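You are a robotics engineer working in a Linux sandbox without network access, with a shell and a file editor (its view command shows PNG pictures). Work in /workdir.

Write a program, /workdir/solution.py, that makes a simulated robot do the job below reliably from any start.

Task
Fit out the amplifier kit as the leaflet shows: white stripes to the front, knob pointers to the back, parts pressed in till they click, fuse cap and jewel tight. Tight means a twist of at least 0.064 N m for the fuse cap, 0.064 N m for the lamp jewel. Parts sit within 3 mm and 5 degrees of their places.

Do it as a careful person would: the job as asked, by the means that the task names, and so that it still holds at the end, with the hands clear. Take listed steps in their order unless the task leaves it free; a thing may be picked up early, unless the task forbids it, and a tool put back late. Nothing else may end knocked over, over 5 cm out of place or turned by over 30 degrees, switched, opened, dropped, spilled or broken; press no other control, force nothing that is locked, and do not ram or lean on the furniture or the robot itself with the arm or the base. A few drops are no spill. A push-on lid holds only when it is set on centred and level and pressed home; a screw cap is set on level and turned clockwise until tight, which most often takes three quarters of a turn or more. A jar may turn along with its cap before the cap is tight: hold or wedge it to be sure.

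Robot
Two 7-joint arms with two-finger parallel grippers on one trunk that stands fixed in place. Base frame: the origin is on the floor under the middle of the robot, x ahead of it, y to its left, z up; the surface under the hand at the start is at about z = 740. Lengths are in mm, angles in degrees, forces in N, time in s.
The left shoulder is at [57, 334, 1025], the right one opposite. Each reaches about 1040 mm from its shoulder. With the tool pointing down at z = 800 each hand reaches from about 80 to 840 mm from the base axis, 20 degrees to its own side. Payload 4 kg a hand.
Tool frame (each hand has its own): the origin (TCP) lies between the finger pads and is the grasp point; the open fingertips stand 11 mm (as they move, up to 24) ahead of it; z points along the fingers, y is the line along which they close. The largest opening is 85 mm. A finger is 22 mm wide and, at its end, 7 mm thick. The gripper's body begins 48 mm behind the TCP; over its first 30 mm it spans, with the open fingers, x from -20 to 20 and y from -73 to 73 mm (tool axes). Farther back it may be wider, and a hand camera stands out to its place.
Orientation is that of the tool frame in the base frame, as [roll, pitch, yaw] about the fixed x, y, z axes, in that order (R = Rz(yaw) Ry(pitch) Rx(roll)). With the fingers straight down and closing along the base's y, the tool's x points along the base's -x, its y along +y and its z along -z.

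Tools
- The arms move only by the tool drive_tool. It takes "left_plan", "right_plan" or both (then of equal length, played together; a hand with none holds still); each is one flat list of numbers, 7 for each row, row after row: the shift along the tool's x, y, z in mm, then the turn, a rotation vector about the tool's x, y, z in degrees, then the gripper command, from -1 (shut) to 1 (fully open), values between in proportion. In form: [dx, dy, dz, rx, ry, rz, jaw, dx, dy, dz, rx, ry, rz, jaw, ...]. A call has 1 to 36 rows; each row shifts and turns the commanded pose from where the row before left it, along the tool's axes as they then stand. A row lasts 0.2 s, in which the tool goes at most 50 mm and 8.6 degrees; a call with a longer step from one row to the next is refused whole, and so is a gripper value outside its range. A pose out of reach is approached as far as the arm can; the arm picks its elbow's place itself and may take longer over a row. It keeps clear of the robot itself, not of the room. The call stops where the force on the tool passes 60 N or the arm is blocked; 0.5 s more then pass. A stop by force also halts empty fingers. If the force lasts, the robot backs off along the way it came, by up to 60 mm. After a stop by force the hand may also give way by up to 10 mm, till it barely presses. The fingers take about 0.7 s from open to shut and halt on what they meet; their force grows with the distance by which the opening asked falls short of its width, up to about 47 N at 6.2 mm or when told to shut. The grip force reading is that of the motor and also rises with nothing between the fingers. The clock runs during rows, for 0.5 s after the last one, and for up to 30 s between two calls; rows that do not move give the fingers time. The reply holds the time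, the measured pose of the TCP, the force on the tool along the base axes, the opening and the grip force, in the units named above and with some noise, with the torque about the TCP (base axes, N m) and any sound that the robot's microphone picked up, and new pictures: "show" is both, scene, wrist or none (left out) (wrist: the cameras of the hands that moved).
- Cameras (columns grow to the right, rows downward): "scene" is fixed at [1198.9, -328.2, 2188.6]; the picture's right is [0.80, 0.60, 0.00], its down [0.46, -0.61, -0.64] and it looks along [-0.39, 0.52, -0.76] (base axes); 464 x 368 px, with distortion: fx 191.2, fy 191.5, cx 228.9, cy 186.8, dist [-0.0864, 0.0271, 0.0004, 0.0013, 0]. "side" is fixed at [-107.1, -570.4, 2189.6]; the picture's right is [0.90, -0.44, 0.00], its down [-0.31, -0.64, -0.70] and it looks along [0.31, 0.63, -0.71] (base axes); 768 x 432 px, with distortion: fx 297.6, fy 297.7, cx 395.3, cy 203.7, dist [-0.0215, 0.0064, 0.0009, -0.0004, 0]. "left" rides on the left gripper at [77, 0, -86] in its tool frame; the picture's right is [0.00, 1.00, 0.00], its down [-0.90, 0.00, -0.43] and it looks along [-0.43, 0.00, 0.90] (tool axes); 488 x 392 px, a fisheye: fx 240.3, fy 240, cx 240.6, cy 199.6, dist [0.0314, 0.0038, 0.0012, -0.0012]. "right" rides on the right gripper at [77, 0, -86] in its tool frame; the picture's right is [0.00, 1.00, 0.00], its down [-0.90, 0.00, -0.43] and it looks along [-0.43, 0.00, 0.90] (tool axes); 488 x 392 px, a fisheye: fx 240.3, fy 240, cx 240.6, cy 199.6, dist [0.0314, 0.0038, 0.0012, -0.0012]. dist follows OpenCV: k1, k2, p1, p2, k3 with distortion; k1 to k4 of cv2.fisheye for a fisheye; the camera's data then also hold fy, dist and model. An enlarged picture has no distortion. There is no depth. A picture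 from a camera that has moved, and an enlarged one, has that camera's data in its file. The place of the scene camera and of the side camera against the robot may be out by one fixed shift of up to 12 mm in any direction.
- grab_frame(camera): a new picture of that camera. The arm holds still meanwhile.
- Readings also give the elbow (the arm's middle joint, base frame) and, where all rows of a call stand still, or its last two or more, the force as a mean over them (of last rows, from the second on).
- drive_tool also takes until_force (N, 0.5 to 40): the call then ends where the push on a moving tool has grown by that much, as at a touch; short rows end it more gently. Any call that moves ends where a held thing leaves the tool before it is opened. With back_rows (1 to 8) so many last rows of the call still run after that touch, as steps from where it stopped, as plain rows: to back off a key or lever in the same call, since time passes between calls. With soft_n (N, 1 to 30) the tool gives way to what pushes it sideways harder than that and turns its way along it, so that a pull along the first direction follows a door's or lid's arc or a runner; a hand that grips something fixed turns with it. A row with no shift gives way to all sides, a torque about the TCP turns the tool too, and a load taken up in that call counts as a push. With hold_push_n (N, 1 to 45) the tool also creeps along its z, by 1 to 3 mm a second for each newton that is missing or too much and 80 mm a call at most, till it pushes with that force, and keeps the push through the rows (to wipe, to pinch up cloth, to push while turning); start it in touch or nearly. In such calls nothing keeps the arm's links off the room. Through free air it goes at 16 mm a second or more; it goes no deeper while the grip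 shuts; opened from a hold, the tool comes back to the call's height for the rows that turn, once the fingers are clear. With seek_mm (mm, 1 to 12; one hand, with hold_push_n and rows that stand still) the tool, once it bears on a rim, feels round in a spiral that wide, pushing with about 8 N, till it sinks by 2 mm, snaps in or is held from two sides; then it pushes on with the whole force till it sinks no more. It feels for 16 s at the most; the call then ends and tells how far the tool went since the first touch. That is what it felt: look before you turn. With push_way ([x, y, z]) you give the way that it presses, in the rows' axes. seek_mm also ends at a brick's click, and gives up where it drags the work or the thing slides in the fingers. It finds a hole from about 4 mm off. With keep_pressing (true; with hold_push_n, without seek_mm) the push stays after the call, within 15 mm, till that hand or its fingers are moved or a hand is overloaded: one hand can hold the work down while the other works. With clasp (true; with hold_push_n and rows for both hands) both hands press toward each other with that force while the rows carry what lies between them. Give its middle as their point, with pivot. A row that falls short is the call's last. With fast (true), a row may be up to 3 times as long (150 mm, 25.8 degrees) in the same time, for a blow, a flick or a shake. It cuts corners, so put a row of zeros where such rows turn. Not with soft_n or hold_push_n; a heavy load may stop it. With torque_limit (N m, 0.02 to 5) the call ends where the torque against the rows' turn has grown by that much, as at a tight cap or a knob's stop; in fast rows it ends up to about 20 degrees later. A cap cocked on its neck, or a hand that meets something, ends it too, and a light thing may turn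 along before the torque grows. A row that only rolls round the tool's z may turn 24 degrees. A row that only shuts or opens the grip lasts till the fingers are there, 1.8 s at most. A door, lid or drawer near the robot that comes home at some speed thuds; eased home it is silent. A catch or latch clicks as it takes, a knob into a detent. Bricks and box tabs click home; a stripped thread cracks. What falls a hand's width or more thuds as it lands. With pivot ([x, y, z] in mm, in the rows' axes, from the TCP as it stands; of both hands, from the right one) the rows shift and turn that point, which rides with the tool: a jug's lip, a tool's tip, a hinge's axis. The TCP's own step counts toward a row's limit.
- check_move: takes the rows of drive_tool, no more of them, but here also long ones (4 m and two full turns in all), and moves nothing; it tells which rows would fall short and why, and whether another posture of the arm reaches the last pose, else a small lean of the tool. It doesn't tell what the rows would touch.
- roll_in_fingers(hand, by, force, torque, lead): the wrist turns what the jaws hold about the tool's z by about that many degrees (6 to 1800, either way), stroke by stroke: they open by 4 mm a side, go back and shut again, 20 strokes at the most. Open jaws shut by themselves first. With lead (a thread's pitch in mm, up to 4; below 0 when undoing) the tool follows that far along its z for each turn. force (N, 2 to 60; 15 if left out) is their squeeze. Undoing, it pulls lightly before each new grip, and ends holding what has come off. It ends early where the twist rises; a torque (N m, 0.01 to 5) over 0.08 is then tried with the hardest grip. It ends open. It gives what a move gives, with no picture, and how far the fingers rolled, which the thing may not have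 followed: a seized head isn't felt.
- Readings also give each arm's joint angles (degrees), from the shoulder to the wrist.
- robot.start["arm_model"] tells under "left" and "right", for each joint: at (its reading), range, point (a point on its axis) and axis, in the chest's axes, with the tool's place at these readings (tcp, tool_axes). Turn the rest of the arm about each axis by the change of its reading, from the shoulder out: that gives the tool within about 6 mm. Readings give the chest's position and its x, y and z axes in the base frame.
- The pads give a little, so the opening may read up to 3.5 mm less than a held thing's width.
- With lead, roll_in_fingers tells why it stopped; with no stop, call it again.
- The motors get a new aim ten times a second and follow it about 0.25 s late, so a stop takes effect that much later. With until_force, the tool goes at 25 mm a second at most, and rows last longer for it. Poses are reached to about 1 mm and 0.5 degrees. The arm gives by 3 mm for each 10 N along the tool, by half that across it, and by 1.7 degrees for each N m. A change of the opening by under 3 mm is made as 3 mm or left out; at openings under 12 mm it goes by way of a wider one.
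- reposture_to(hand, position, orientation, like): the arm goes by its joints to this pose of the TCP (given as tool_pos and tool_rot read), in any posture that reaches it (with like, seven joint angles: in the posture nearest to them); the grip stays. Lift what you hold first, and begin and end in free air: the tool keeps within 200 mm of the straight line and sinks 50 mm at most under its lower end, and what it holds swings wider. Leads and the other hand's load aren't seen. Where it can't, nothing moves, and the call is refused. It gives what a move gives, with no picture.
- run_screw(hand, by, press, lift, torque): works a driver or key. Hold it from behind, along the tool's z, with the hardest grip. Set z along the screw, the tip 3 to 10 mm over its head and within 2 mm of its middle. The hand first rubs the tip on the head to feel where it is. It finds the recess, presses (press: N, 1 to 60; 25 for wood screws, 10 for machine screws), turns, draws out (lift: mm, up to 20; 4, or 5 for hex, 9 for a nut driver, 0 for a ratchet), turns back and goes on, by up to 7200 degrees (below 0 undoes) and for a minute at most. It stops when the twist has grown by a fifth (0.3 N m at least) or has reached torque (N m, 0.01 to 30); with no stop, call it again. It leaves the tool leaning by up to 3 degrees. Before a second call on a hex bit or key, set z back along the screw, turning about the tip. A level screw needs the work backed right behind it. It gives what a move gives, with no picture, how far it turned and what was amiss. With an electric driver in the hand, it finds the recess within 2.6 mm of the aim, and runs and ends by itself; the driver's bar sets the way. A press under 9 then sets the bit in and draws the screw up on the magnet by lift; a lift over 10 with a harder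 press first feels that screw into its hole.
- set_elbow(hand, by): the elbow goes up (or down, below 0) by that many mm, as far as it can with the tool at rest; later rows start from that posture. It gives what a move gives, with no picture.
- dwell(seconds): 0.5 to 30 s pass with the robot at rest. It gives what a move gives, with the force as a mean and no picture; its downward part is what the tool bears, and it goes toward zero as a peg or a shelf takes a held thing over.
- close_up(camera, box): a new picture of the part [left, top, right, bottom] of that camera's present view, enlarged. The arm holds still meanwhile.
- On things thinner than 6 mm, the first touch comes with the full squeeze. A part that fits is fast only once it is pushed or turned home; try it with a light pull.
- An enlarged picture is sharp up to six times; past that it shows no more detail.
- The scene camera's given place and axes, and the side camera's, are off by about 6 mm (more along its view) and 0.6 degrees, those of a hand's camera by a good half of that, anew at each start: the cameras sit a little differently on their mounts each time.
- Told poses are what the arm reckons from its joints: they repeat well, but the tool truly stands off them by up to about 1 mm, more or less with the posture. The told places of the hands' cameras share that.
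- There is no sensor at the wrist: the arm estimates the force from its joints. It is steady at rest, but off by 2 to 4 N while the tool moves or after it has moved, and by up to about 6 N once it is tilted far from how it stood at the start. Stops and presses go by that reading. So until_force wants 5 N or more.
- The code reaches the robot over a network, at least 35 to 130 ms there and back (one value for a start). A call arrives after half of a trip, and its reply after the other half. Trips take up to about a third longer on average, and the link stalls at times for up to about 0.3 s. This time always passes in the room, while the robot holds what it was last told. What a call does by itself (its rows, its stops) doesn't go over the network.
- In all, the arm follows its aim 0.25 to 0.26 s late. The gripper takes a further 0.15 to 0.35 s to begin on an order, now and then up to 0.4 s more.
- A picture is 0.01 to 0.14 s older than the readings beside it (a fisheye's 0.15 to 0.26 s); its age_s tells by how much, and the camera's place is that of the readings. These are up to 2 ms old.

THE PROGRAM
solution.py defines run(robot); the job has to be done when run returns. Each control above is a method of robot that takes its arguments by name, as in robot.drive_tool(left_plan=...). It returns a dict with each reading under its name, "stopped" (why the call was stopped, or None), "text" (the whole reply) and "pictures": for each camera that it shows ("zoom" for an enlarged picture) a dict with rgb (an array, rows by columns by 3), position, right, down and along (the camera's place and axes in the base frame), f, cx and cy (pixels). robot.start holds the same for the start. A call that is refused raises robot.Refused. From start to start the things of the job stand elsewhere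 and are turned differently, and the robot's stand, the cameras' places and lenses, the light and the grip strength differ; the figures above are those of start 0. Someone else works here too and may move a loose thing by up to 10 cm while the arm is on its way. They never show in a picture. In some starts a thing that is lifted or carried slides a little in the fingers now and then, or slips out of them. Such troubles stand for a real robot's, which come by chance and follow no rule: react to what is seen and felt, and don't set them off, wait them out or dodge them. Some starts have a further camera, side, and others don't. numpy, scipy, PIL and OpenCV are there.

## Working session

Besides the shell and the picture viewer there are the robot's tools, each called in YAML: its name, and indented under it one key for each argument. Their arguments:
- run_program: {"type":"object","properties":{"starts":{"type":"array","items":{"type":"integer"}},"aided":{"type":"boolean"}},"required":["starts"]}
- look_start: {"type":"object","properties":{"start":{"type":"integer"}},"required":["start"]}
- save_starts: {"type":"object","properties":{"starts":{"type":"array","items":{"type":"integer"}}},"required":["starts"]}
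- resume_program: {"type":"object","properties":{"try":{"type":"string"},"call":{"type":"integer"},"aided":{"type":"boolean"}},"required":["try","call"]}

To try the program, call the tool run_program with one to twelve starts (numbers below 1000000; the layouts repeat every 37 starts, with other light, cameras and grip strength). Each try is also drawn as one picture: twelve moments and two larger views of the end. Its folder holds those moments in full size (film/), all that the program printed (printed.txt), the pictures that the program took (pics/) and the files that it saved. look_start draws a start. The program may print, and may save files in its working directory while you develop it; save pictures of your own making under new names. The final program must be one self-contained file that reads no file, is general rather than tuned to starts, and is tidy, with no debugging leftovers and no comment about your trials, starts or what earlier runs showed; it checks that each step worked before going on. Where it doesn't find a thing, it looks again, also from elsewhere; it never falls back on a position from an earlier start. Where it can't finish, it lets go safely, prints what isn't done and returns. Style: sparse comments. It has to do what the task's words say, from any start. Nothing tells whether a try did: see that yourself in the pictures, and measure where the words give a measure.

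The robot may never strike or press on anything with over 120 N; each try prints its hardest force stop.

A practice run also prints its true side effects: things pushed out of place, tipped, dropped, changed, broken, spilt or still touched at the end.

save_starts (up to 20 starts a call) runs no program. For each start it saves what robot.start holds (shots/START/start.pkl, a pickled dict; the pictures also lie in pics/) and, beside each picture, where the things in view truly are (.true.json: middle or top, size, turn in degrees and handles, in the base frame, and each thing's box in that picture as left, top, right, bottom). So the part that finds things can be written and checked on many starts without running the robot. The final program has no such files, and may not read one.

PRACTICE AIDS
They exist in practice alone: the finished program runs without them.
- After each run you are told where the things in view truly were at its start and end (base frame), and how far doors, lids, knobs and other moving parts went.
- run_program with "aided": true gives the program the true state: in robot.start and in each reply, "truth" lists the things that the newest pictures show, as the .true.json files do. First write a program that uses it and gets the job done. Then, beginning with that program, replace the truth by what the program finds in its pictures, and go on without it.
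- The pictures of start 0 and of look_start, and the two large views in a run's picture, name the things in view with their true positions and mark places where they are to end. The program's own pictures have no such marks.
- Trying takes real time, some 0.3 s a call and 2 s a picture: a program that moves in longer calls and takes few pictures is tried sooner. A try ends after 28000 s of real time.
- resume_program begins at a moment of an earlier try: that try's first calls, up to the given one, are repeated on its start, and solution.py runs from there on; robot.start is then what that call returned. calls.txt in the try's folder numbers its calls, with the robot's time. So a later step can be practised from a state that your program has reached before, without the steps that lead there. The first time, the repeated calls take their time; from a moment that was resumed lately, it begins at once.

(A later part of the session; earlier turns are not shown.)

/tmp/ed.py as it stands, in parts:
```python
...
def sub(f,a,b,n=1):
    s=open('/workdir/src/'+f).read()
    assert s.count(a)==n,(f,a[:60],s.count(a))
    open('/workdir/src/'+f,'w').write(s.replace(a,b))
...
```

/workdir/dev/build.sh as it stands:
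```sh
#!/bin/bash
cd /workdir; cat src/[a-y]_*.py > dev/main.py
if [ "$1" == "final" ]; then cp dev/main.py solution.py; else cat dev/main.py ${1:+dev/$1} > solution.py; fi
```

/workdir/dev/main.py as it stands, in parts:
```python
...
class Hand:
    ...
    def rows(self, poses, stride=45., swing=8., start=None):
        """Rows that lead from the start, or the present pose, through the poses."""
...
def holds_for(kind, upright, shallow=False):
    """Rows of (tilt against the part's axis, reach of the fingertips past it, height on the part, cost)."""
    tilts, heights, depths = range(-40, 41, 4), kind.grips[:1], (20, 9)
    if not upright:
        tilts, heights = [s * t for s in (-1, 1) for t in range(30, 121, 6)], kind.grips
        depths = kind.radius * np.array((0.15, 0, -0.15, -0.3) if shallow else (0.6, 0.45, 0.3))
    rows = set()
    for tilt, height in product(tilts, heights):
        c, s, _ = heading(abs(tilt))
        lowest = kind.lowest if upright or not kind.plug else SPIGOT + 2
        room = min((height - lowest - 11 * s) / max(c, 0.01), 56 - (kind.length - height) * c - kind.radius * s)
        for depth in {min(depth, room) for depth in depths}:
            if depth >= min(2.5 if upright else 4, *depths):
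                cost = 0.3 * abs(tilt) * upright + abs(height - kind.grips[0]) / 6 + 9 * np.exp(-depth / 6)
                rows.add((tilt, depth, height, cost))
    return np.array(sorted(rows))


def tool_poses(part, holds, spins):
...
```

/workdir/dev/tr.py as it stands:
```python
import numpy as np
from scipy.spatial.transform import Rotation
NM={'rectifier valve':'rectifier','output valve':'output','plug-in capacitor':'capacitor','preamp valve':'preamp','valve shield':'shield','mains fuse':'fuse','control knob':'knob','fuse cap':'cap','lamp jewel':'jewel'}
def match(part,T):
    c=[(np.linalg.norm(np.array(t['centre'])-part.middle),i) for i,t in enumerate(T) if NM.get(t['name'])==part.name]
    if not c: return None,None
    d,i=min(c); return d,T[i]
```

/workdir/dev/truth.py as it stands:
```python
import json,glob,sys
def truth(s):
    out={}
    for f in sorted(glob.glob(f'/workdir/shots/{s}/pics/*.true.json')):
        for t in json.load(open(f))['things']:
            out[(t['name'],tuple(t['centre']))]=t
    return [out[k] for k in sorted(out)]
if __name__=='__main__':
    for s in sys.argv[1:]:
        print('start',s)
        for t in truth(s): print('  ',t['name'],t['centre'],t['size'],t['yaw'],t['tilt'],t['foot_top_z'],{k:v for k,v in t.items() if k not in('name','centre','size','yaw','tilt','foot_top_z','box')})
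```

```bash
cd /workdir; cat src/f_eyes.py; cat dev/h_log.py dev/h_resume.py; cat dev/t37.py
```

```text
# ---------------------------------------------------------------- looking round

class Station:
    """The robot at its bench, and what it has seen there."""

    def __init__(self, robot):
        self.robot, self.reply = robot, robot.start
        self.clicked = False        # a snap was heard, and no pop since
        self.shaken = []            # pressed parts that a hand was near when something popped
        self.hands, self.bench = [Hand(self, 0), Hand(self, 1)], Bench()
        self.dice = np.random.default_rng(0)
        self.dismissed = []         # guesses that a close look did not bear out

    def note(self, reply):
        self.reply, heard = reply, str(reply.get('heard'))
        if 'snap' in heard or 'pop' in heard:
            self.clicked = heard.rfind('snap') > heard.rfind('pop')
        if 'pop' in heard and not any(hand.pulling for hand in self.hands):
            pressed = [part for part in self.bench.parts if part.fast and part.name in PRESSED]
            self.shaken += sorted(pressed, key=lambda part: min(hand.distance(part) for hand in self.hands))[:2]

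    def go(self, hand, p, R):
        self.park(self.hands[1 - hand.index])
        unseen = [(0, 0, 0, 2000, 2000, 0, 828)] * int(np.linalg.norm((p - hand.p)[:2]) > 60)
        hand.travel(p, R, self.bench.obstacles() + unseen)

    def park(self, hand):
        p = np.array([380., 460. * hand.side, 1010.])
        if np.linalg.norm(hand.p - p) > 20:
            hand.travel(p, attitude(90. * hand.side, np.zeros(3)), self.bench.obstacles())

    def face(self, point, azimuth, slant, distance, hands=None, yaw=None, part=None):
        """Brings a camera to where it sees the point from about that side, slant and distance; returns its hand."""
        n, obstacles, best = 1500, self.bench.obstacles(), (np.inf,)
        for spread in (1, 2.5, 4):
            miss = self.dice.normal(size=(n, 6)) * spread
            away = rot(UP, azimuth + 11 * miss[:, 0]) @ rot(ACROSS, slant + 6 * miss[:, 1]) @ UP
            eye = point + away * distance * np.exp(0.12 * miss[:, 2:3])
            turn = self.dice.uniform(0, 360, n) if yaw is None else yaw + 15 * miss[:, 3]
            R = attitude(turn, np.c_[12 * miss[:, 4:], np.zeros(n)])
            p = eye - R @ CAMERA
            aside = self.hands[0].pixel(((point - p)[:, None] @ R)[:, 0]) - (240, 135)
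            cost = (miss[:, :3] ** 2).sum(1) + 0.3 * (miss[:, 3:] ** 2).sum(1) + ((aside / (60, 45)) ** 2).sum(1)
            keep = np.argsort(cost)[:400]
            p, R, away, cost = p[keep], R[keep], away[keep], cost[keep]
            if part:
                sight = (point + away[:, None] * np.arange(part.kind.radius, 150, 6)[:, None]).reshape(-1, 3)
                hidden = crowding(np.zeros((1, 4)), sight, np.eye(3), self.bench.obstacles(part), 0.5, 14)
                cost += np.minimum(hidden.reshape(len(p), -1).max(1), 30) / 2
            for hand in hands or self.hands:
                total = (cost + 0.5 * strain(hand.side, p, R) + crowding(hand.shape, p, R, obstacles, 15, 30)
                         + np.linalg.norm(p - hand.p, axis=1) / 200 + np.linalg.norm(R - hand.R, axis=(1, 2)))
                k = total.argmin()
                best = min(best, (total[k], hand, p[k], R[k]), key=lambda option: option[0])
            if best[0] < 15 * spread:
                break
        if not np.isfinite(best[0]):
            raise Trouble('no camera gets a view of the place')
        self.go(*best[1:])
        return best[1]

    def sweep(self):
        """Wide pictures of the whole table."""
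        views = []
        for hand in self.hands:
            for x, y in ((470, 500), (700, 500), (700, 290), (470, 290), (470, 80), (700, 80)):
                point = np.array([x, y * hand.side, TABLE])
                views.append(self.face(point, 180, 18 if x > 600 else 3, 350, [hand]).look_wide())
            hand.camera.balance(views[-6:])
        return views

    def find_kit(self):
        """Wide pictures, with the chassis, the block and the tray that they show."""
        for _ in range(3):
            views = self.sweep()
            score, block, tray = find_boards(views)
            fits = [adjust(views, frame, 10) for _, frame in find_frames('chassis', views, 320, 360)[:4]]
            chassis, count = max(fits, key=lambda fit: fit[1])
            if count >= 4 and score > 0.45:
                return views, chassis, block, tray
        raise Trouble('the kit is not to be seen')

    def survey(self):
        """Finds the chassis, the boards and the parts, and learns how the cameras are mounted."""
        bench = self.bench
        wide, bench.chassis, bench.block, bench.tray = self.find_kit()
        bench.mark_back()
        bench.parts = [Part('rectifier', hole, UP) for frame in (bench.block, bench.tray) for hole in holes_of(frame)]
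        sockets, near = {}, {}
        for hand in self.hands[::-1]:
            sockets[hand] = self.study_chassis(hand)
            name = max(('block', 'tray'), key=lambda name: getattr(bench, name).origin[1] * hand.side)
            middle = getattr(bench, name).at(0, 0, 770)
            near[name] = [self.face(middle, side, 22, 270, [hand]).look(middle, 270) for side in (140, 220)]
        for reach in (8, 3):
            bench.chassis, _ = adjust(sum(sockets.values(), wide), bench.chassis, reach, [h.camera for h in self.hands])
        for view in near['block'] + near['tray']:
            view.correct()
        for hand, views in sockets.items():
            for view in views:
                self.note_misses(hand, view)

        bench.block, bench.tray = (refit(name, near[name], getattr(bench, name))[1] for name in ('block', 'tray'))
        bench.parts = []
        bench.find_stand(near['tray'])
        bench.admit([part for name in KINDS if KINDS[name].plug for part in bench.in_holes(name, near['block'])]
                    + bench.in_holes('fuse', near['tray']), 0.62)
        bench.admit([part for name in bench.missing() if not KINDS[name].plug
                     for part in bench.guesses(name, near['tray'], bench.tray.origin, 96, False, 6)], 0.72)
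        for part in bench.parts:
            if part.kind.keyed:
                part.mark = clear_mark(part, near['block' if part.kind.plug else 'tray'], 25)
        self.search(wide + near['block'] + near['tray'])

    def study_chassis(self, hand):
        """Pictures of the sockets with the hand turned three ways, which shows how its camera is mounted."""
        near = min((self.bench.chassis.at(x, 0, SOCKET_TOP) for x in (-60, 0, 60)),
                   key=lambda point: np.linalg.norm(point - SHOULDER * (1, hand.side, 1)))
        return [self.face(near, 180 if k == 0 else yaw, slant, distance, [hand], yaw).look(near, 220)
                for k, (yaw, slant, distance) in enumerate(((150 * hand.side, 20, 260), (60 * hand.side, 8, 190),
                                                            (-70 * hand.side, 8, 190)))]

    def note_misses(self, hand, view):
        seen = sightings(view, self.bench.chassis, 4)
        hand.misses += [(point, point - self.bench.chassis.at(*mark)) for mark, point in seen]
        return len(seen)

    def check_chassis(self):
        """Follows the chassis if it has shifted a little; tells whether it was seen."""
        was = self.bench.chassis
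        points = [was.at(x, -60, DECK) for x in (-50, 50)]
        chassis, count = adjust([self.face(point, was.yaw - 90, 12, 280).look(point, 260) for point in points], was, 14)
        if count >= 3 and self.bench.follow('chassis', chassis, 2.5):
            for hand in self.hands:
                hand.misses = []
        return count >= 3

    def check_board(self, name):
        """The same for the block or the tray."""
        middle = getattr(self.bench, name).at(0, 0, 770)
        views = [self.face(middle, side, 22, 280).look(middle, 300) for side in (140, 220)]
        score, frame = refit(name, views, getattr(self.bench, name))
        if score > 0.45:
            self.bench.follow(name, frame, 2.5)
        return score > 0.45

    def check_near(self, point):
        """Checks whatever could have been pushed by work at the point."""
        for name, half in HALVES.items():
            if getattr(self.bench, name).covers(point, half + 60):
                if not (self.check_chassis() if name == 'chassis' else self.check_board(name)):
                    self.check_kit()

    def check_kit(self):
        """Wide pictures; follows the chassis and the boards if these show them elsewhere."""
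        views, *frames = self.find_kit()
        for name, frame in zip(HALVES, frames):
            if self.bench.follow(name, frame, 15):
                self.check_chassis() if name == 'chassis' else self.check_board(name)
        return views

    def search(self, views, middle=np.array([600., 0., 0.]), half=(288, 608)):
        """Takes a close look at whatever in the pictures resembles a missing part; returns all that it made of them."""
        def alike(guess, others):
            return sum(other.name == guess.name and guess.overlaps(other) for other in others)
        bench, tried, found = self.bench, [], []
        guesses = [replace(guess, score=guess.score - 0.35 * alike(guess, self.dismissed))
                   for guess in bench.candidates(bench.missing(), views, middle, half, 6)]
        for guess in sorted(guesses, key=lambda guess: -guess.score):
            known = any(map(guess.overlaps, bench.parts)) or alike(guess, tried)
            if guess.name in bench.missing() and guess.score > 0.33 and not known and len(tried) < 12:
                tried.append(guess)
                with suppress(Trouble):
                    found.append(self.examine(guess))
                    bench.admit(found[-1:], 0.85)
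                    self.dismissed += [guess] * int(found[-1].score < 0.5)
        bench.mark_back()
        return found

    def examine(self, guess):
        """The part's pose and score from two close pictures."""
        middle, sides = guess.middle, (140, 220)
        if guess.lying:
            sides = sorted(bearing(guess.axis) + np.array([25, 155, 205, 335]), key=lambda side: heading(side)[0])[:2]
        views = [self.face(middle, side, 32, 230, part=guess).look(middle, guess.kind.length + 60) for side in sides]
        part = self.bench.settled(guess, views)
        if part.name in COVERS and part.score > 0.5 and not guess.home:
            return self.right_way_round(part, views)
        if part.upright and part.kind.keyed:
            part.mark = clear_mark(part, views, 25)
        return part

    def right_way_round(self, part, views):
        """Turns the pose of a shield or the cap to agree with how its two ends look."""
        def facing(end, view):
            return unit(view.eye - end.top) @ end.axis
        votes, other = [], reversed_part(part)
        for end in (part, other):
            if end.axis[2] > -0.5 and max(facing(end, view) for view in views) < 0.5:
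                with suppress(Trouble):
                    views = views + [self.face(end.top, bearing(end.axis), 48, 200, part=part).look(end.top, 90)]
            view = max(views, key=lambda view: facing(end, view))
            votes.append(ramp(facing(end, view), 0.2, 0.5) * looks_like_top(end, view))
        return part if votes[0] >= votes[1] else replace(other, score=max(part.score, score_of(other, views[:2])))

    def look_for(self, name, near):
        """Searches round the point for a part that has gone, then the whole table."""
        near = np.r_[np.clip(near[:2], (300, -600), (780, 600)), TABLE]
        found = self.search([self.face(near, side, 15, 310).look(near, 380) for side in (120, 240)], near, 144)
        if name in self.bench.missing():
            found += self.search(self.check_kit())
        self.bench.admit([part for part in found if part.name == name], 0.62)

    def find_mark(self, part):
        """Looks at an upright part from one side after another till its mark shows squarely."""
        first = self.bench.chassis.yaw - 90 if part.home else 180
        point, slant = (part.foot + 20 * UP, 38) if part.kind.plug else (part.top, 22)
        seen = []
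        for turn in (0, 70, -70, 140, -140):
            side = bearing(seen[0][1]) if seen else first + turn
            view = self.face(point, side, slant, 210, part=part).look(part.middle, part.kind.length + 30)
            fit = fitted(part, [view], (0.8, 0.4, 0.2))
            if fit.score > 0.42:
                seen = sorted(seen + marks_seen(fit, [view]), key=lambda reading: reading[0])
            if seen and (seen[0][0] < 20 or len(seen) == 3):
                break
        part.mark = seen[0][1] if seen else None

import pickle, time, traceback, functools, resource
np.set_printoptions(precision=2, suppress=True, linewidth=250)
NM={'rectifier valve':'rectifier','output valve':'output','plug-in capacitor':'capacitor','preamp valve':'preamp','valve shield':'shield','mains fuse':'fuse','control knob':'knob','fuse cap':'cap','lamp jewel':'jewel'}
class D: limit=4500; said=0; most=10; calls=0; truth=[]; job=None; f=None; ev=None; t=0; t0=time.time(); views=[]
def L(*a):
    if D.f is None: D.f=open('log.txt','w')
    print(f'{D.calls:4d} {D.t:6.1f}',*a,file=D.f,flush=True)
def EV(kind,**k):
    if D.ev is None: D.ev=open('events.pkl','wb')
    pickle.dump(dict(kind=kind,call=D.calls,truth=D.truth,**k),D.ev); D.ev.flush()
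def ppack(p): return None if p is None else (p.name,p.foot,p.axis,p.mark,p.home,p.fast,p.score,p.failures)
def bpack(b): return dict(parts=[ppack(p) for p in b.parts],frames=[f and (f.origin,f.yaw) for f in (b.chassis,b.block,b.tray,b.stand)],back=b.back)
class Proxy:
    def __init__(s,r): s.r=r; s.start=r.start; s.Refused=r.Refused
    def __getattr__(s,n):
        def call(**k):
            if time.time()-D.t0>D.limit or D.said>D.most: raise SystemExit('watchdog')
            D.calls+=1; r=getattr(s.r,n)(**k); D.t=r.get('t',D.t)
            if n=='close_up': D.truth=r.get('truth',[])
            if 'crack' in str(r.get('heard')) or 'thud' in str(r.get('heard')): L('!!!!',r.get('heard'))
            if n=='reposture_to': L('   reposture',k['hand'],np.array(k['position']))
            if n=='drive_tool' and (r['stopped'] or r.get('heard') or 'hold_push_n' in k):
                h='left' if 'left_plan' in k else 'right'
                L('   drive',*[f'{a[:5]}={b}' for a,b in k.items() if 'plan' not in a and a!='push_way'],np.array(r[h+'_tool_pos']),'F',np.array(r[h+'_wrist_force']),'w',r[h+'_grip_width'],r.get('heard') or '',(r['stopped'] or '').split(': ')[-1][:45])
            return r
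        return call
def near(p):
    c=[(np.linalg.norm(np.array(t['centre'])-p.middle),i) for i,t in enumerate(D.truth) if NM.get(t['name'])==p.name]
    return D.truth[min(c)[1]] if c and min(c)[0]<25 else None
def vs(p,R=np.eye(3)):
    t=near(p)
    if not t: return 'no truth'
    m='' if p.mark is None or not p.kind.keyed or not p.upright else f" dyaw {wrap(bearing(p.mark)-t['yaw']+90):.0f}"
    return f"err {np.round((p.middle-t['centre'])@R,1)} tilt {t['tilt']}/{np.degrees(np.arccos(np.clip(p.axis[2],-1,1))):.0f}{m}"
def after(cls,name):
    def deco(g):
        f=getattr(cls,name)
        @functools.wraps(f)
        def w(*a,**k):
            n=len(D.views); r=f(*a,**k); g(r,D.views[n:],*a,**k); return r
        setattr(cls,name,w)
    return deco
_shoot=Hand.shoot
def shoot(self,box):
    v=_shoot(self,box); D.views.append(dict(call=D.calls,hand=self.index,fix=self.camera.fix.copy(),cast=self.camera.cast.copy(),p=self.p,R=self.R,w=self.width)); return v
Hand.shoot=shoot
def log(self,*a): L(*a)
Job.log=log
def before(cls,name):
    def deco(g):
        f=getattr(cls,name)
        @functools.wraps(f)
        def w(*a,**k):
            g(*a,**k); return f(*a,**k)
        setattr(cls,name,w)
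    return deco
def state(st,*a): EV('state',misses=[h.misses for h in st.hands],astray=st.astray,**bpack(st.bench))
for n in ('fetch','inspect','reseat','screw'): before(Job,n)(state)
@after(Station,'survey')
def _(r,V,st):
    b=st.bench; L('survey',*[f'{f.origin[:2].round()}{f.yaw:.0f}' for f in (b.chassis,b.block,b.tray)],'missing',b.missing(),' '.join(f"{p.name[:3]}{'' if p.upright else '_L'}:{p.score:.2f}" for p in b.parts),'back',round(b.back),round(time.time()-D.t0))
    EV('survey',views=V,fixes=[(h.camera.fix,h.camera.cast) for h in st.hands],**bpack(b))
@after(Station,'examine')
def _(r,V,st,p): L(' examine',p.name,f'{p.score:.2f}->{r.score:.2f}',r.middle.round(1),r.axis,vs(r)); EV('examine',views=V,guess=ppack(p),part=ppack(r),score=r.score)
@before(Station,'search')
def _(st,views,*a): EV('search',views=D.views[-len(views):],args=a,**bpack(st.bench)); L(' search',st.bench.missing(),len(views))
@after(Station,'find_mark')
def _(r,V,st,p): L(' mark',p.name,p.home and p.home[1:],len(V),vs(p),'' if p.mark is None or not p.home else f'wanted {st.turn_wanted(p):.1f}'); EV('mark',views=V,part=ppack(p))
@after(Station,'check_chassis')
def _(r,V,st): L(' chassis',r,st.bench.chassis)
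@after(Station,'check_board')
def _(r,V,st,n): L(' board',n,r,getattr(st.bench,n)); EV('board',views=V,name=n,**bpack(st.bench))
def leg(st,l):
    L('DRAG' if l.dragged else 'LEG',l.part.name,l.part.middle.round(),'LR'[l.hand],l.hold[:3],'spin',l.spin,f'cost {l.cost:.0f}',l.goal.home or f'stop {l.goal.foot.round()} {l.goal.axis}',round(time.time()-D.t0)); EV('leg',part=ppack(l.part),goal=ppack(l.goal),**bpack(st.bench))
before(Job,'carry')(leg); before(Job,'drag')(leg)
@before(Job,'reseat')
def _(st,p): L('RESEAT',p.home,p.fast)
@before(Job,'screw')
def _(st,p): L('SCREW',p.home)
_rf=Job.reach_for
def rf(st,h,p,hold,spin):
    global fitted
    f0=fitted
    def f(part,views,*a):
        fit=f0(part,views,*a); L('  reach',part.name,f'{fit.score:.2f}','moved',np.round(fit.middle-part.middle,1),vs(fit)); EV('reach',views=D.views[-1:],part=ppack(part),fit=ppack(fit),score=fit.score); return fit
    fitted=f
    try: return _rf(st,h,p,hold,spin)
    finally: fitted=f0
Job.reach_for=rf
@after(Job,'take')
def _(r,V,st,h,p,*a): L('  took w',h.width)
_ch=Job.check_hold
def ch(st,h):
    was=replace(h.held); n=len(D.views); _ch(st,h)
    if len(D.views)>n: L('  hold w',h.width,'was',vs(was.moved(h.p,h.R),h.R),'| turned',round(wrap(bearing(h.carried.mark)-bearing(was.moved(h.p,h.R).mark)),1)); EV('hold',views=D.views[-1:],held=ppack(was),now=ppack(h.held))
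Job.check_hold=ch
_aim=Job.aim
def aim(st,h,g):
    n=len(h.misses); r=_aim(st,h,g); L('  aim',(r.foot-g.foot)[:2],'fresh',len(h.misses)-n,vs(h.carried,h.R)); EV('aim',views=D.views[-1:],goal=ppack(g),held=ppack(h.held)); return r
Job.aim=aim
_si=Job.set_in
def si(st,h,g,*a):
    was=replace(h.held); r=_si(st,h,g,*a); L('  set_in',r,'off',(was.moved(h.p,h.R).foot-g.foot).round(1)); return r
Job.set_in=si
@before(Job,'recover')
def _(st): L('RECOVER')
_print=print
def print(*a,**k):
    if 'file' not in k: L('SAID',*a); D.said+=1
    _print(*a,**k)
@after(Job,'advance')
def _(r,V,st,place):
    if st.is_done(place): L('DONE',place)
    if st.shaken: L('SHAKEN',[p.home for p in st.shaken])
_run=run
def run(robot):
    try: _run(Proxy(robot))
    except BaseException: L(traceback.format_exc()); _print(traceback.format_exc()[-200:])
    L('end',round(time.time()-D.t0),'cpu',round(time.process_time()),'MB',resource.getrusage(resource.RUSAGE_SELF).ru_maxrss//1000)

def restore(job, run, call):
    """Restores the job from the last snapshot at or before that call."""
    evs=[]
    with open(f'/workdir/runs/{run}/events.pkl','rb') as f:
        while True:
            try: evs.append(pickle.load(f))
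            except Exception: break
    s=[e for e in evs if e['kind']=='survey'][0]
    for h,(fix,cast) in zip(job.hands,s['fixes']): h.camera.fix,h.camera.cast=fix,cast
    e=[e for e in evs if e['kind']=='state' and e['call']<=call][-1]; b=job.bench
    b.chassis,b.block,b.tray,b.stand=[f and Frame(*f) for f in e['frames']]; b.back=e['back']; b.parts=[Part(*p) for p in e['parts']]
    for h,m in zip(job.hands,e['misses']): h.misses=m
    job.astray=e['astray']; D.calls=call+3
    EV('survey',views=[],fixes=s['fixes'],**bpack(b))
def resume(run_name, call, places=None):
    global run, PLACES
    Job.survey=lambda job: restore(job,run_name,call)
    if places:
        due=Job.is_due
        Job.is_due=lambda job,place: places(place) and due(job,place)
    inner=run
    class Start:
        def __init__(s,r):
            s.r=r; s.start=dict(r.dwell(seconds=0.5)); s.start['pictures']={n: r.grab_frame(camera=n)['pictures'][n] for n in ('left','right')}
        def __getattr__(s,n): return getattr(s.r,n)
    run=lambda robot: inner(Start(robot))
from ev import *
def clear(balls,p,R,obs):
    out=[]
    for row in obs:
        for beside,above,size in distances(balls,p,R,[row],12):
            d=np.hypot(beside,np.maximum(above,0))-size
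            lowmask=((p[:,:,None]+R@balls[:,:3].T)[:,2]-balls[:,3]).min(0)<row[6]+12
            out.append((round(float(d.min()),1),np.round(row[:2]).tolist(),round(float(row[6])),balls[lowmask][d.min(0).argmin()].round().tolist()))
    return sorted(out)[:3]
for run,call in (('034_start20',953),('034_start15',0)):
    E=events(run); S=[e for e in E if e['kind']=='state' and any(p[0]=='jewel' and p[4] and not p[5] for p in e['parts'])]; b=bench(S[0])
    p=[p for p in b.parts if p.name=='jewel'][0]; ob=b.obstacles(p)
    i,hold,spin,sweep=plan_strokes(b,p,(20,30,45,60,90,120)); print(run,p.foot,i,hold,spin,sweep)
    P,R=(x[0] for x in tool_poses(p,hold[None],np.linspace(spin,spin-sweep,4)))
    print(P,joints((1,-1)[i],P,R)[1],joints((1,-1)[i],P,R)[0].round()[0])
    for k in range(4): print(clear(hand_shape(24,8),P[k:k+1],R[k:k+1],ob))
    H=holds_for(p.kind,True); c=grip_costs(p,H,ob)
    for h,cc in zip(H,c.transpose(1,0,2)):
        if np.isfinite(cc).any(): print(h[:2],[(int(a),int(SPINS[s]),int(cc[a,s])) for a,s in zip(*np.nonzero(cc<60))][:14]) if run.endswith('20') else 0
```

```bash
cd /workdir; cat src/c_find.py
```

```text
# ---------------------------------------------------------------- finding things

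@dataclass
class Frame:
    """Where the chassis or a board stands; its origin is at height 0."""
    origin: np.ndarray
    yaw: float

    def at(self, x, y, z):
        return self.origin + rot(UP, self.yaw) @ (x, y, z)

    def covers(self, points, half):
        return (abs((points - self.origin) @ rot(UP, self.yaw))[..., :2] < half).all(-1)


def best_of(name, views, foot, axis, shifts, spread):
    """For each pose, its best score and the foot that gave it."""
    n = 10000 // len(shifts)
    scores = np.concatenate([agreement(name, views, foot[i:i + n], axis[i:i + n], shifts, spread)
                             for i in range(0, len(foot), n)])
    return scores.max(1), foot + shifts[scores.argmax(1)]


def refine(name, views, foot, axis, steps, turn=0., pitch=0., rise=0.):
    """Coarse-to-fine search round a pose; `turn` and `pitch` are degrees, `rise` mm, for each mm of step."""
    half = KINDS[name].length / 2 if name in KINDS else 0
    level = unit(np.cross(axis, UP)) if abs(axis[2]) < 0.9 else heading(0.)
    score = 0
    for step in steps:
        around, five = step * np.arange(-3, 4), step * np.arange(-2, 3)
        turns = grid(five * turn if turn else [0], five * pitch if pitch else [0])
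        axes = rot(unit(np.cross(level, axis)), turns[:, 0]) @ rot(level, turns[:, 1]) @ axis
        feet = foot + half * (axis - axes)
        scores, feet = best_of(name, views, feet, axes, grid(around, around, five * rise if rise else [0]), step)
        k = scores.argmax()
        score, foot, axis = scores[k], feet[k], axes[k]
    return score, foot, axis


def refit(name, views, frame, steps=(4, 2, 1, 0.4)):
    score, origin, axis = refine(name, views, frame.origin, heading(frame.yaw), steps, turn=0.5)
    return score, Frame(origin, bearing(axis))


def find_frames(name, views, width, period):
    """The likeliest places of the chassis or a board, as (score, frame), the best first."""
    poses = grid(np.arange(430, 751, 80), np.arange(-width, width + 1, 80), [0], np.arange(0, period, 5))
    around = np.arange(-36, 40, 8)
    scores, feet = best_of(name, views, poses[:, :3], heading(poses[:, 3]), grid(around, around, [0]), 4.5)
    found = []
    for _ in range(8):
        k = scores.argmax()
        found.append(refit(name, views, Frame(feet[k], poses[k, 3]), (3, 1.5, 0.6)))
        scores[(np.linalg.norm(feet - feet[k], axis=1) < 30) & (abs(wrap(poses[:, 3] - poses[k, 3])) < 90)] = 0
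    return sorted(found, key=lambda fit: -fit[0])


def holes_of(block):
    return np.array([block.at(x, y, BLOCK_TOP - SPIGOT) for x, y in PITCH * grid((-1, 0, 1), (-1, 0, 1))])


def find_boards(views):
    """The tray, known by its rim, and the block, known by the valves in it, with the lower of their scores."""
    def filled(frame):
        scores = [best_of(name, views, holes_of(frame), np.tile(UP, (9, 1)), grid((-2, 0, 2), (-2, 0, 2), [0]), 1)[0]
                  for name in KINDS if KINDS[name].plug]
        return np.sort(np.max(scores, 0))[-5:].mean()
    found = find_frames('block', views, 560, 90)
    score, tray = max((refit('tray', views, frame, (2, 1, 0.5)) for _, frame in found), key=lambda fit: fit[0])
    blocks = [((score + filled(frame)) / 2 * (np.linalg.norm(frame.origin - tray.origin) > 180), frame)
              for score, frame in found]
    other, block = max(blocks, key=lambda fit: fit[0])
    return min(score, other), block, tray


FINE = 0.25


def dots(angles, radius, size, inner, outer):
    g = np.arange(-outer, outer + FINE / 2, FINE)
    x, y = np.meshgrid(g, g)
    distance = np.min([np.hypot(x - a, y - b) for a, b, _ in radius * heading(angles)], 0)
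    mask = (np.hypot(x, y) > inner) & (np.hypot(x, y) < outer) & ~((abs(x) < 3) & (y < 0) & (y > -7.5))
    return ramp(distance, size + 0.4, size - 0.4).astype(np.float32), mask.astype(np.float32)


PIN_HOLES, DIAL = dots(np.arange(22.5, 360, 45), 8.73, 1.7, 6, 11.5), dots(np.arange(-45, 226, 27), 16.4, 1.1, 14, 19)
LANDMARKS = [(x, y, SOCKET_TOP) for x, y in SOCKETS] + [(x, y, DECK) for _, x, y in STEPS[-1]]


def sightings(view, chassis, reach):
    """The sockets and dials that the picture shows within `reach` of their places, as (landmark, point)."""
    found = []
    for landmark in LANDMARKS:
        (template, mask), sign = (PIN_HOLES, -1) if landmark[2] == SOCKET_TOP else (DIAL, 1)
        middle = chassis.at(*landmark)
        if not view.sees(middle + 16 * heading(np.arange(0., 360, 45))).all():
            continue
        patch = view.plan(middle, len(template) // 2 * FINE + reach, FINE, chassis.yaw)[..., 0].astype(np.float32)
        match = np.nan_to_num(sign * cv2.matchTemplate(patch, template, cv2.TM_CCOEFF_NORMED, mask=mask), posinf=0)
        j, i = np.unravel_index(match.argmax(), match.shape)
        if 0.62 < match[j, i] <= 1 and min(i, j) > 0 and max(i, j) < len(match) - 1:
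            x, y = ((k + 0.5 * (a - c) / (a - 2 * b + c - 1e-9)) * FINE - reach
                    for k, (a, b, c) in ((i, match[j, i - 1:i + 2]), (j, match[j - 1:j + 2, i])))
            found.append((landmark, chassis.at(landmark[0] + x, landmark[1] + y, landmark[2])))
    return found


def adjust(views, chassis, reach, cameras=()):
    """Fits the chassis, and the mounts of those cameras, to the landmarks; also tells how many were seen."""
    seen = [(view, [(mark, view.project(point)) for mark, point in sightings(view, chassis, reach)]) for view in views]
    seen = [(view, *map(np.array, zip(*marks))) for view, marks in seen if marks]
    count = sum(len(marks) for _, marks, _ in seen)
    if count < 3:
        return chassis, count

    def misses(x):
        for camera, fix in zip(cameras, x[3:].reshape(-1, 6)):
            camera.fix = fix.copy()
        for view in views:
            view.correct()
        out = [x[3:] * np.tile([0.05, 0.05, 0.05, 0.4, 0.4, 0.4], len(cameras))]
        for view, marks, pixels in seen:
            points = np.r_[x[:2], 0] + marks @ rot(UP, x[2]).T
            size = np.linalg.norm(points - view.eye, axis=1, keepdims=True) / view.f
            out.append(((view.project(points) - pixels) * size).ravel())
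        return np.concatenate(out)
    x = np.concatenate([chassis.origin[:2], [chassis.yaw], *(camera.fix for camera in cameras)])
    x = least_squares(misses, x, loss='cauchy', f_scale=reach / 10).x
    misses(x)
    return Frame(np.r_[x[:2], 0], x[2]), count


@dataclass(eq=False)
class Part:
    name: str
    foot: np.ndarray            # middle of its lower end
    axis: np.ndarray
    mark: np.ndarray = None     # the way its stripe faces; for a knob, away from its pointer
    home: tuple = None          # the place on the chassis at which it sits
    fast: bool = False          # pressed or screwed home
    score: float = 0.           # how well pictures bore its pose out; 0 while that is in doubt
    failures: tuple = ()        # tool poses at which a grip on it did not work

    @property
    def kind(self):
        return KINDS[self.name]

    @property
    def upright(self):
        return self.axis[2] > 0.9

    @property
    def lying(self):
        return abs(self.axis[2]) < 0.9

    @property
    def middle(self):
        return self.foot + self.axis * self.kind.length / 2

    @property
    def top(self):
        return self.foot + self.axis * self.kind.length

    @property
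    def frame(self):
        """Its axes: toward its mark if that is known, else upward or ahead; sideways; along it."""
        x = self.mark if self.mark is not None else UP if self.lying else heading(0.)
        y = unit(np.cross(self.axis, x))
        return np.stack([np.cross(y, self.axis), y, self.axis], 1)

    def moved(self, p, R):
        return replace(self, foot=p + R @ self.foot, axis=R @ self.axis, mark=R @ self.frame[:, 0])

    def obstacles(self):
        if not self.upright and not self.lying:
            return reversed_part(self).obstacles()
        if self.upright:
            steps = [(self.kind.walls[-1][3], self.kind.length)]
            steps += [(r0, z1 if r1 == r0 else (z0 + z1) / 2) for z0, r0, z1, r1, _ in self.kind.walls
                      if r0 > steps[0][0] + 0.5]
            return [(*(self.foot + z * self.axis)[:2], 0, 0, 0, r, self.foot[2] + z) for r, z in steps]
        top = self.middle[2] + abs(self.axis[2]) * self.kind.length / 2 + self.kind.radius
        return [(*self.middle[:2], bearing(self.axis), self.kind.length / 2, self.kind.radius, 0, top)]

    def overlaps(self, other):
        if self.upright and other.home and COVERS.get(self.name) == other.name:
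            return False
        a, b = (p.foot + np.outer(np.linspace(0.2, 0.8, 5) * p.kind.length, p.axis) for p in (self, other))
        return np.linalg.norm(a[:, None] - b, axis=-1).min() < 0.8 * (self.kind.radius + other.kind.radius)


def laid(name, point, yaw):
    """The part lying on a level surface, with its middle over the point."""
    height, slope = KINDS[name].rest
    axis = unit(heading(yaw) + slope * UP)
    return Part(name, point + height * UP - axis * KINDS[name].length / 2, axis)


def score_of(part, views):
    return agreement(part.name, views, part.foot[None], part.axis[None], np.zeros((1, 3)), 0.5)[0, 0]


def fitted(part, views, steps, free=False):
    """The part where the pictures show it, scored; if `free`, its height and slope are sought too."""
    turn = 2.5 * part.lying
    _, foot, axis = refine(part.name, views, part.foot, part.axis, steps, turn, turn * free, free)
    part = replace(part, foot=foot, axis=axis)
    return replace(part, score=score_of(part, views))


def reversed_part(part):
    return replace(part, foot=part.top, axis=-part.axis)


def looks_like_top(part, view):
    """Above 0 if the part's upper end looks like a top: the shield's is a light plate with a hole, the cap's plain."""
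    circle, logs = heading(np.arange(0., 360, 10)), view.logs(12)
    shifts = grid([0], np.arange(-2, 2.1, 0.5), np.arange(-4, 4.1, 0.25))
    inner, outer, plate = (view.sample(part.top + (shifts[:, None] + radius * circle) @ part.frame.T, logs)
                           for radius in (7, 9, 12.5))
    ring = np.percentile(np.linalg.norm(outer - inner, axis=-1), 25, axis=1).max()
    if part.name == 'cap':
        return 0.22 - ring
    return max(ring - 0.15, 0) + np.median(plate.mean(-1)) - np.median(logs.mean(-1)) + 0.4


def centroid(values, weights, cut):
    weights = np.maximum(weights - cut * weights.max(-1, keepdims=True), 0) + 1e-9
    return weights @ values / weights.sum(-1)


def centred(part, view):
    """The plug, shifted across the line of sight till the edges of its base lie evenly on either side."""
    low, radius, high = part.kind.walls[0][:3]
    side, across = unit(np.cross(part.axis, view.eye - part.foot)), np.arange(-radius - 5, radius + 5.05, 0.1)
    strip = part.foot + np.arange(low - 20, high - 2, 0.5)[:, None, None] * part.axis + across[:, None] * side
    edges = np.linalg.norm(np.gradient(view.sample(strip, view.logs(12)), axis=1), axis=-1)
    edges = (edges * ramp(abs(across), radius - 12, radius - 10)).astype(np.float32)
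    match = cv2.matchTemplate(np.pad(edges, ((0, 0), (60, 60))), edges[:, ::-1].copy(), cv2.TM_CCORR)[0]
    return replace(part, foot=part.foot + side * centroid(np.linspace(-3, 3, 121), match - match.min(), 0.7))


def read_mark(part, view):
    """The contrast of the part's stripe or pointer in the picture, and the way that its mark then faces."""
    part, angles = centred(part, view) if part.kind.plug else part, np.arange(0., 360, 0.5)
    out, round_it = heading(angles) @ part.frame.T, heading(angles + 90) @ part.frame.T
    blue = cv2.GaussianBlur(np.log(view.rgb[..., 2] + np.float32(12)), (0, 0), 0.7)
    if part.kind.plug:
        low, radius, high = part.kind.walls[0][:3]
        line = part.foot + np.linspace(low + 2, high - 2, 9)[:, None, None] * part.axis + (radius + 0.4) * out
        shown, half = out @ unit(np.cross(part.axis, np.cross(view.eye - part.foot, part.axis))) > 0.4, 1.5
    else:
        line = part.top - np.linspace(4, 9, 9)[:, None, None] * out
        shown, half, blue = True, 1., -blue
    left, *middle, right = (view.sample(line + k * half * round_it, blue) for k in (-2.2, -0.5, 0, 0.5, 2.2))
    contrast = np.median(np.mean(middle, 0) - np.maximum(left, right), 0) * shown * view.sees(line[4], 3)
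    k = contrast.argmax()
    mark = unit(centroid(out, contrast * (abs(wrap(angles - angles[k])) < 15), 0.4))
    if part.name == 'knob':
        radii, across = np.arange(1.5, 8.1, 0.25), np.arange(-5, 5.05, 0.1)
        bar = np.interp(abs(across[30:-30]), (0, 0.8, 1.4, 2), (1, 1, -1.3, -1.3)).astype(np.float32)
        for _ in range(2):
            side = np.cross(part.axis, mark)
            strip = view.sample(part.top - radii[:, None, None] * mark + across[:, None] * side, blue)
            middles = centroid(across[20:-20], cv2.matchTemplate(strip, bar[None] - bar.mean(), cv2.TM_CCORR), 0.5)
            mark = unit(mark - theilslopes(middles, radii)[0] * side)
    return contrast[k], mark


def marks_seen(part, views):
    """Plain readings of the part's mark, as (degrees by which a stripe was seen from aside, mark), the best first."""
    readings = [(view, *read_mark(part, view)) for view in views]
    return sorted(((abs(wrap(bearing(mark) - bearing(view.eye - part.foot))) if part.kind.plug else -contrast, mark)
                   for view, contrast, mark in readings if contrast > 0.28), key=lambda reading: reading[0])


def clear_mark(part, views, within):
    return next((mark for aside, mark in marks_seen(part, views) if aside < within), None)


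class Bench:
    """What is known of the things on the table."""

    def __init__(self):
        self.chassis = self.block = self.tray = self.stand = None
        self.back = 740.
        self.parts = []

    def at(self, place):
        return next((part for part in self.parts if part.home == place), None)

    def target(self, place):
        name, x, y = place
        return Part(name, self.chassis.at(x, y, KINDS[name].seat), UP, heading(self.chassis.yaw - 90), place, score=1)

    def follow(self, name, frame, least):
        """Takes the chassis or a board, with what is on it, to be at the frame if that is `least` or more away."""
        was = getattr(self, name)
        turn = wrap(frame.yaw - was.yaw) if name == 'chassis' else (frame.yaw - was.yaw + 45) % 90 - 45
        R = rot(UP, turn)
        shift = frame.origin - R @ was.origin
        if np.linalg.norm(frame.origin - was.origin) + abs(turn) * 2 < least:
            return False
        for part in self.parts:
            if was.covers(part.middle, HALVES[name]):
                part.foot, part.axis = shift + R @ part.foot, R @ part.axis
                part.mark = None if part.mark is None else R @ part.mark
        if name == 'tray':
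            self.stand = Frame(shift + R @ self.stand.origin, self.stand.yaw + turn)
        setattr(self, name, Frame(frame.origin, was.yaw + turn))
        return True

    def level(self, points):
        return np.select([getattr(self, name).covers(points, half) for name, half in HALVES.items()],
                         [DECK, BLOCK_TOP, TRAY_FLOOR], TABLE)

    def obstacles(self, but=None):
        """Rows of (x, y, yaw, half length, half width, corner radius, top); the leaflet slopes up behind the kit."""
        rows = [(self.back + 500 + 20 * k, 0, 0, 500, 2000, 0, TABLE + 35 * (k + 1)) for k in range(9)]
        if self.tray is None:
            return rows + [(0, 0, 0, 2000, 2000, 0, 870)]
        rows.append((0, 0, 0, 2000, 2000, 0, TABLE))
        boxes = [(self.chassis, 0, 0, 200, 100, 0, DECK), (self.block, 0, 0, BOARD, BOARD, 0, BLOCK_TOP),
                 (self.tray, 0, 0, BOARD, BOARD, 0, TRAY_FLOOR)]
        for s in (-1, 1):
            boxes += [(self.chassis, s * 160, 70, 36, 27, 0, 858), (self.chassis, s * 162, -70, 0, 0, 8, 812),
                      (self.tray, s * (BOARD - RIM / 2), 0, RIM / 2, BOARD, 0, TRAY_RIM),
                      (self.tray, 0, s * (BOARD - RIM / 2), BOARD, RIM / 2, 0, TRAY_RIM)]
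        boxes += [(self.chassis, x, y, 0, 0, 16 if z > DECK else 3, SOCKET_TOP) for x, y, z in LANDMARKS]
        if self.stand is not None:
            boxes.append((self.stand, 0, 0, 12, 12, 0, STAND_TOP))
        rows += [(*frame.at(x, y, 0)[:2], frame.yaw, *size) for frame, x, y, *size in boxes]
        return rows + [row for part in self.parts if part is not but for row in part.obstacles()]

    def mark_back(self):
        """Notes how far back the kit reaches."""
        corners = [getattr(self, name).at(*corner, 0)[0]
                   for name, half in HALVES.items() for corner in half * grid((-1, 1), (-1, 1))]
        ends = [max(part.foot[0], 2 * part.middle[0] - part.foot[0]) + part.kind.radius for part in self.parts]
        self.back = max(self.back, max(corners) + 25, *np.add(ends, 5))

    def guesses(self, name, views, middle, half, lying, count):
        """The best matches for a part that stands or lies within `half` of the middle, on whatever is there."""
        kind = KINDS[name]
        tiles = middle * (1, 1, 0) + grid(*(np.arange(-h, h + 1, 32) for h in np.broadcast_to(half, 2)), [0])
        tiles = tiles[tiles[:, 0] < self.back + 48]
        levels = self.level(tiles[:, None] + grid((-15, 15), (-15, 15), [0]))
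        spots = np.unique((tiles[:, None] + levels[..., None] * UP).reshape(-1, 3), axis=0)
        if not len(spots):
            return []
        axes = heading(np.arange(0., 360, 15)) if lying else UP[None]
        axis, foot = np.tile(axes, (len(spots), 1)), np.repeat(spots, len(axes), 0)
        level = foot[:, 2].copy()
        if lying:
            foot = foot + UP * kind.radius - axis * kind.length / 2
        elif kind.plug:
            foot[level == BLOCK_TOP] -= SPIGOT * UP
        step = 4 if lying and name != 'fuse' else 2
        around = np.arange(step / 2 - 16, 16, step)
        scores, feet = best_of(name, views, foot, axis, grid(around, around, [0]), 0.55 * step)
        middles = feet + axis * kind.length / 2
        scores[self.level(middles) != level] = 0
        found = []
        while len(found) < count and scores.max() > 0.15:
            k = scores.argmax()
            score, foot, way = refine(name, views, feet[k], axis[k], (1.5, 0.6), turn=3 * lying, pitch=1.5 * lying)
            found.append(Part(name, foot, way, score=score))
            scores[(np.linalg.norm(middles - middles[k], axis=1) < 20) & (axis @ axis[k] > -0.5)] = 0
        return found

    def settled(self, guess, views):
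        """The pose and score of a guessed part, from close pictures of it."""
        name, steps = guess.name, (3, 1.5, 0.6, 0.3)
        starts = [guess if guess.upright else reversed_part(guess)]
        if guess.lying:
            starts = [laid(name, np.r_[part.middle[:2], self.level(part.middle)], bearing(part.axis) + turn)
                      for part in [guess] + self.guesses(name, views, guess.middle, 16, True, 1) for turn in (0, 180)]
        fits = [(fitted(start, views, steps), 0) for start in starts]
        for start in starts:    # it may rest on something
            fit = fitted(start, views, steps, True)
            if fit.middle[2] > start.middle[2] + 4:
                fits.append((fit, 0.15))
        part = max(fits, key=lambda fit: fit[0].score - fit[1])[0]
        if part.lying:    # a long straight edge fits as well further along
            part.score -= 0.5 * max(score_of(replace(part, foot=part.foot + k * part.kind.length * part.axis), views)
                                    for k in (-0.7, 0.7))
        return replace(part, mark=None, failures=guess.failures)

    def in_holes(self, name, views):
        places = holes_of(self.block) if KINDS[name].plug else [self.stand.at(0, 0, TRAY_FLOOR)] * (name == 'fuse')
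        fits = [refine(name, views, place, UP, (0.6, 0.3)) for place in places]
        return [Part(name, foot, UP, score=score) for score, foot, _ in fits]

    def find_stand(self, views):
        """The fuse's little block stands in a corner of the tray."""
        fits = [refit('stand', views, Frame(self.tray.at(x, y, 0), self.tray.yaw), (1.5, 0.5))
                for x, y in PITCH * grid((-1, 1), (-1, 1))]
        self.stand = max(fits, key=lambda fit: fit[0])[1]

    def missing(self):
        return [name for name, kind in KINDS.items() if sum(p.name == name for p in self.parts) < kind.count]

    def admit(self, guesses, least):
        for part in sorted(guesses, key=lambda p: -p.score):
            if part.score >= least and part.name in self.missing() and not any(map(part.overlaps, self.parts)):
                part.home = next((place for place in PLACES if place[0] == part.name and part.upright
                                  and np.linalg.norm(part.foot - self.target(place).foot) < 6), None)
                part.fast = part.fast and bool(part.home)
                self.parts.append(part)

    def candidates(self, names, views, middle, half, count):
        found = [part for name in names for part in self.in_holes(name, views)]
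        found += [part for name in names for lying in (False, True)
                  for part in self.guesses(name, views, middle, half, lying, count)]
        return sorted(found, key=lambda part: -part.score)
```

```bash
cd /workdir; cat /tmp/ed.py; cat > /tmp/e1.py <<'EOF'
import sys; sys.path.insert(0,'/tmp')
from ed import *
sub('e_plan', """                rows.add((tilt, depth, height, cost))
""", """                rows.add((tilt, depth, height, cost))
                if upright and s > 0.2:    # the same with the part 5 mm off the middle of the pads
                    rows.add((tilt, depth + 5 * c / s, height + 5 / s, cost + 3))
""")
EOF
cat dev/lay.py dev/laysum.sh; nproc; free -m
```

```text
import re,sys
def sub(f,a,b,n=1):
    s=open('/workdir/src/'+f).read()
    assert s.count(a)==n,(f,a[:60],s.count(a))
    open('/workdir/src/'+f,'w').write(s.replace(a,b))
def between(f,a,b,new):
    s=open('/workdir/src/'+f).read()
    assert s.count(a)==1,(f,a,s.count(a))
    i=s.index(a); j=s.index(b,i+1)
    open('/workdir/src/'+f,'w').write(s[:i]+new+s[j:])
from main import *
from truth import truth
from tr import NM
import pickle,os
def layout(s):
    T=truth(s); b=Bench(); c=[t for t in T if 'chassis' in t['name']][0]; b.chassis=Frame(np.array(c['centre'][:2]+[0.]),c['yaw'])
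    for t in T:
        if t['name'] not in NM: continue
        n=NM[t['name']]; k=KINDS[n]; c=np.array(t['centre'])
        if t['tilt']>30:
            ax=heading(t['yaw']+(LY-90 if n=='shield' else LY)); b.parts.append(Part(n,np.r_[c[:2],(746 if c[2]>760 else 740)+k.radius]-ax*k.length/2,ax))
        else: b.parts.append(Part(n,np.r_[c[:2],t['foot_top_z'][0]+0.4*k.plug],UP,heading(t['yaw']-90.)))
    P=np.array([p.foot[:2] for p in b.parts if p.kind.plug and p.upright and p.foot[2]>744]); best=(1e9,)
    H=PITCH*grid((-1,0,1),(-1,0,1))
    for yaw in np.arange(-15,15,0.5):
        G=H@rot(UP,yaw)[:2,:2].T
        for g in G:
            o=P[0]-g; d=np.linalg.norm(P[:,None]-(o+G),axis=-1).min(1).sum(); best=min(best,(d,yaw,*o))
    b.block=Frame(np.r_[best[2:],0],best[1])
    L=np.array([(-66,66),(2,70),(12,28),(2,-16),(-33,20),(66,66),(66,0),(66,-66),(0,-66)],float); P=np.array([p.foot[:2] for p in b.parts if not p.kind.plug and p.upright]); best=(1e9,)
    for yaw in np.arange(-15,15,0.5):
        G=L@rot(UP,yaw)[:2,:2].T
        for g in G:
            for q in P:
                o=q-g; d=np.minimum(np.linalg.norm(P[:,None]-(o+G),axis=-1).min(1),10).sum(); best=min(best,(d,yaw,*o))
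    b.tray=Frame(np.r_[best[2:],0],best[1]); b.stand=Frame(b.tray.at(-66,66,0),b.tray.yaw)
    for n,xy,a in (('fuse',L[0],0),('knob',L[1],-65),('knob',L[2],-130),('knob',L[3],-20),('knob',L[4],-100),('cap',(-66,-22),0),('jewel',(-64,-68),0)):
        p=Part(n,b.tray.at(*xy,746),UP,heading(a-90.))
        if n in b.missing() and not any(map(p.overlaps,b.parts)): b.parts.append(p)
    b.mark_back(); b.back=max([b.back]+[max(p.foot[0],(p.foot+p.axis*p.kind.length)[0])+p.kind.radius+5 for p in b.parts])
    return b
LY=int(os.environ.get('LY',90))
def simulate(s):
    b=layout(s); out=[]
    for step in STEPS:
        for n,x,y in step:
            tg=Part(n,b.chassis.at(x,y,KINDS[n].seat),UP,heading(b.chassis.yaw-90.),home=(n,x,y)); txt=n[:2]+':'
            for i in range(8):
                c=[p for p in b.parts if p.name==n and not p.home]
                if not c: txt+='none'; break
                c=[p for p in c if p.upright] or c
                leg,p=min(((plan_leg(b,p,tg),p) for p in c),key=lambda x:x[0].cost)
                if leg.cost>200:
                    l2=plan_room(b,p)
                    if l2.part: leg=l2; p=leg.part; txt+='!'+p.name[:2]
                if not np.isfinite(leg.cost): txt+='FAIL'; b.parts.remove(p); break
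                txt+=f"{'LR'[leg.hand]}{leg.hold[0]:.0f}{'' if p.upright else f'/{leg.hold[1]:.0f}'}{'' if leg.goal.home else '>' if leg.goal.upright else '=' if leg.dragged else '_'}"+(f"({leg.cost:.0f})" if leg.cost>(25 if leg.goal.home else 60) else '')
                b.parts[b.parts.index(p)]=leg.goal
                if leg.goal.home:
                    if n in('cap','jewel'):
                        try: h,hold,sp,rg=plan_strokes(b,leg.goal,(20,30,45,60,90,120)); txt+=f"~{'LR'[h]}{hold[0]:.0f}/{rg:.0f}"
                        except Trouble: txt+='~FAIL'
                    break
            out.append(txt)
    return ' '.join(out)
if __name__=='__main__':
    import sys,time
    for s in map(int,sys.argv[1:]): t=time.time(); print(s,simulate(s),f'{time.time()-t:.0f}s',flush=True)
(python lay.py $(seq 0 18) > /tmp/l1.txt &  python lay.py $(seq 19 36) > /tmp/l2.txt; wait); cat /tmp/l1.txt /tmp/l2.txt | python -c "
import sys,re
for l in sys.stdin:
    w=l.split(); x=[x for x in w[1:] if re.search(r'FAIL|none|_|=|!|\((1\d\d|[7-9]\d)\)',x)]
    if x: print(w[0],*x,w[-1])"
2
               total        used        free      shared  buff/cache   available
Mem:            3984         353        3504          13         369        3631
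Swap:              0           0           0
```

```bash
cd /workdir; sed -i "s/sub('e_plan'/sub('e_plan.py'/" /tmp/e1.py; python /tmp/e1.py; dev/build.sh h_log.py; cd dev; python t37.py 2>&1 | cut -c1-260 | head -30; time bash laysum.sh
```

```text
Traceback (most recent call last):
  File "/workdir/dev/t37.py", line 13, in <module>
    i,hold,spin,sweep=plan_strokes(b,p,(20,30,45,60,90,120)); print(run,p.foot,i,hold,spin,sweep)
                      ~~~~~~~~~~~~^^^^^^^^^^^^^^^^^^^^^^^^^^
  File "/workdir/dev/main.py", line 1280, in plan_strokes
    raise Trouble(f'no hand can turn the {part.name}')
main.Trouble: no hand can turn the jewel
Still running in the background as job /tmp/bash_jobs.1000/f21b08a00901 (pid 6011).
```

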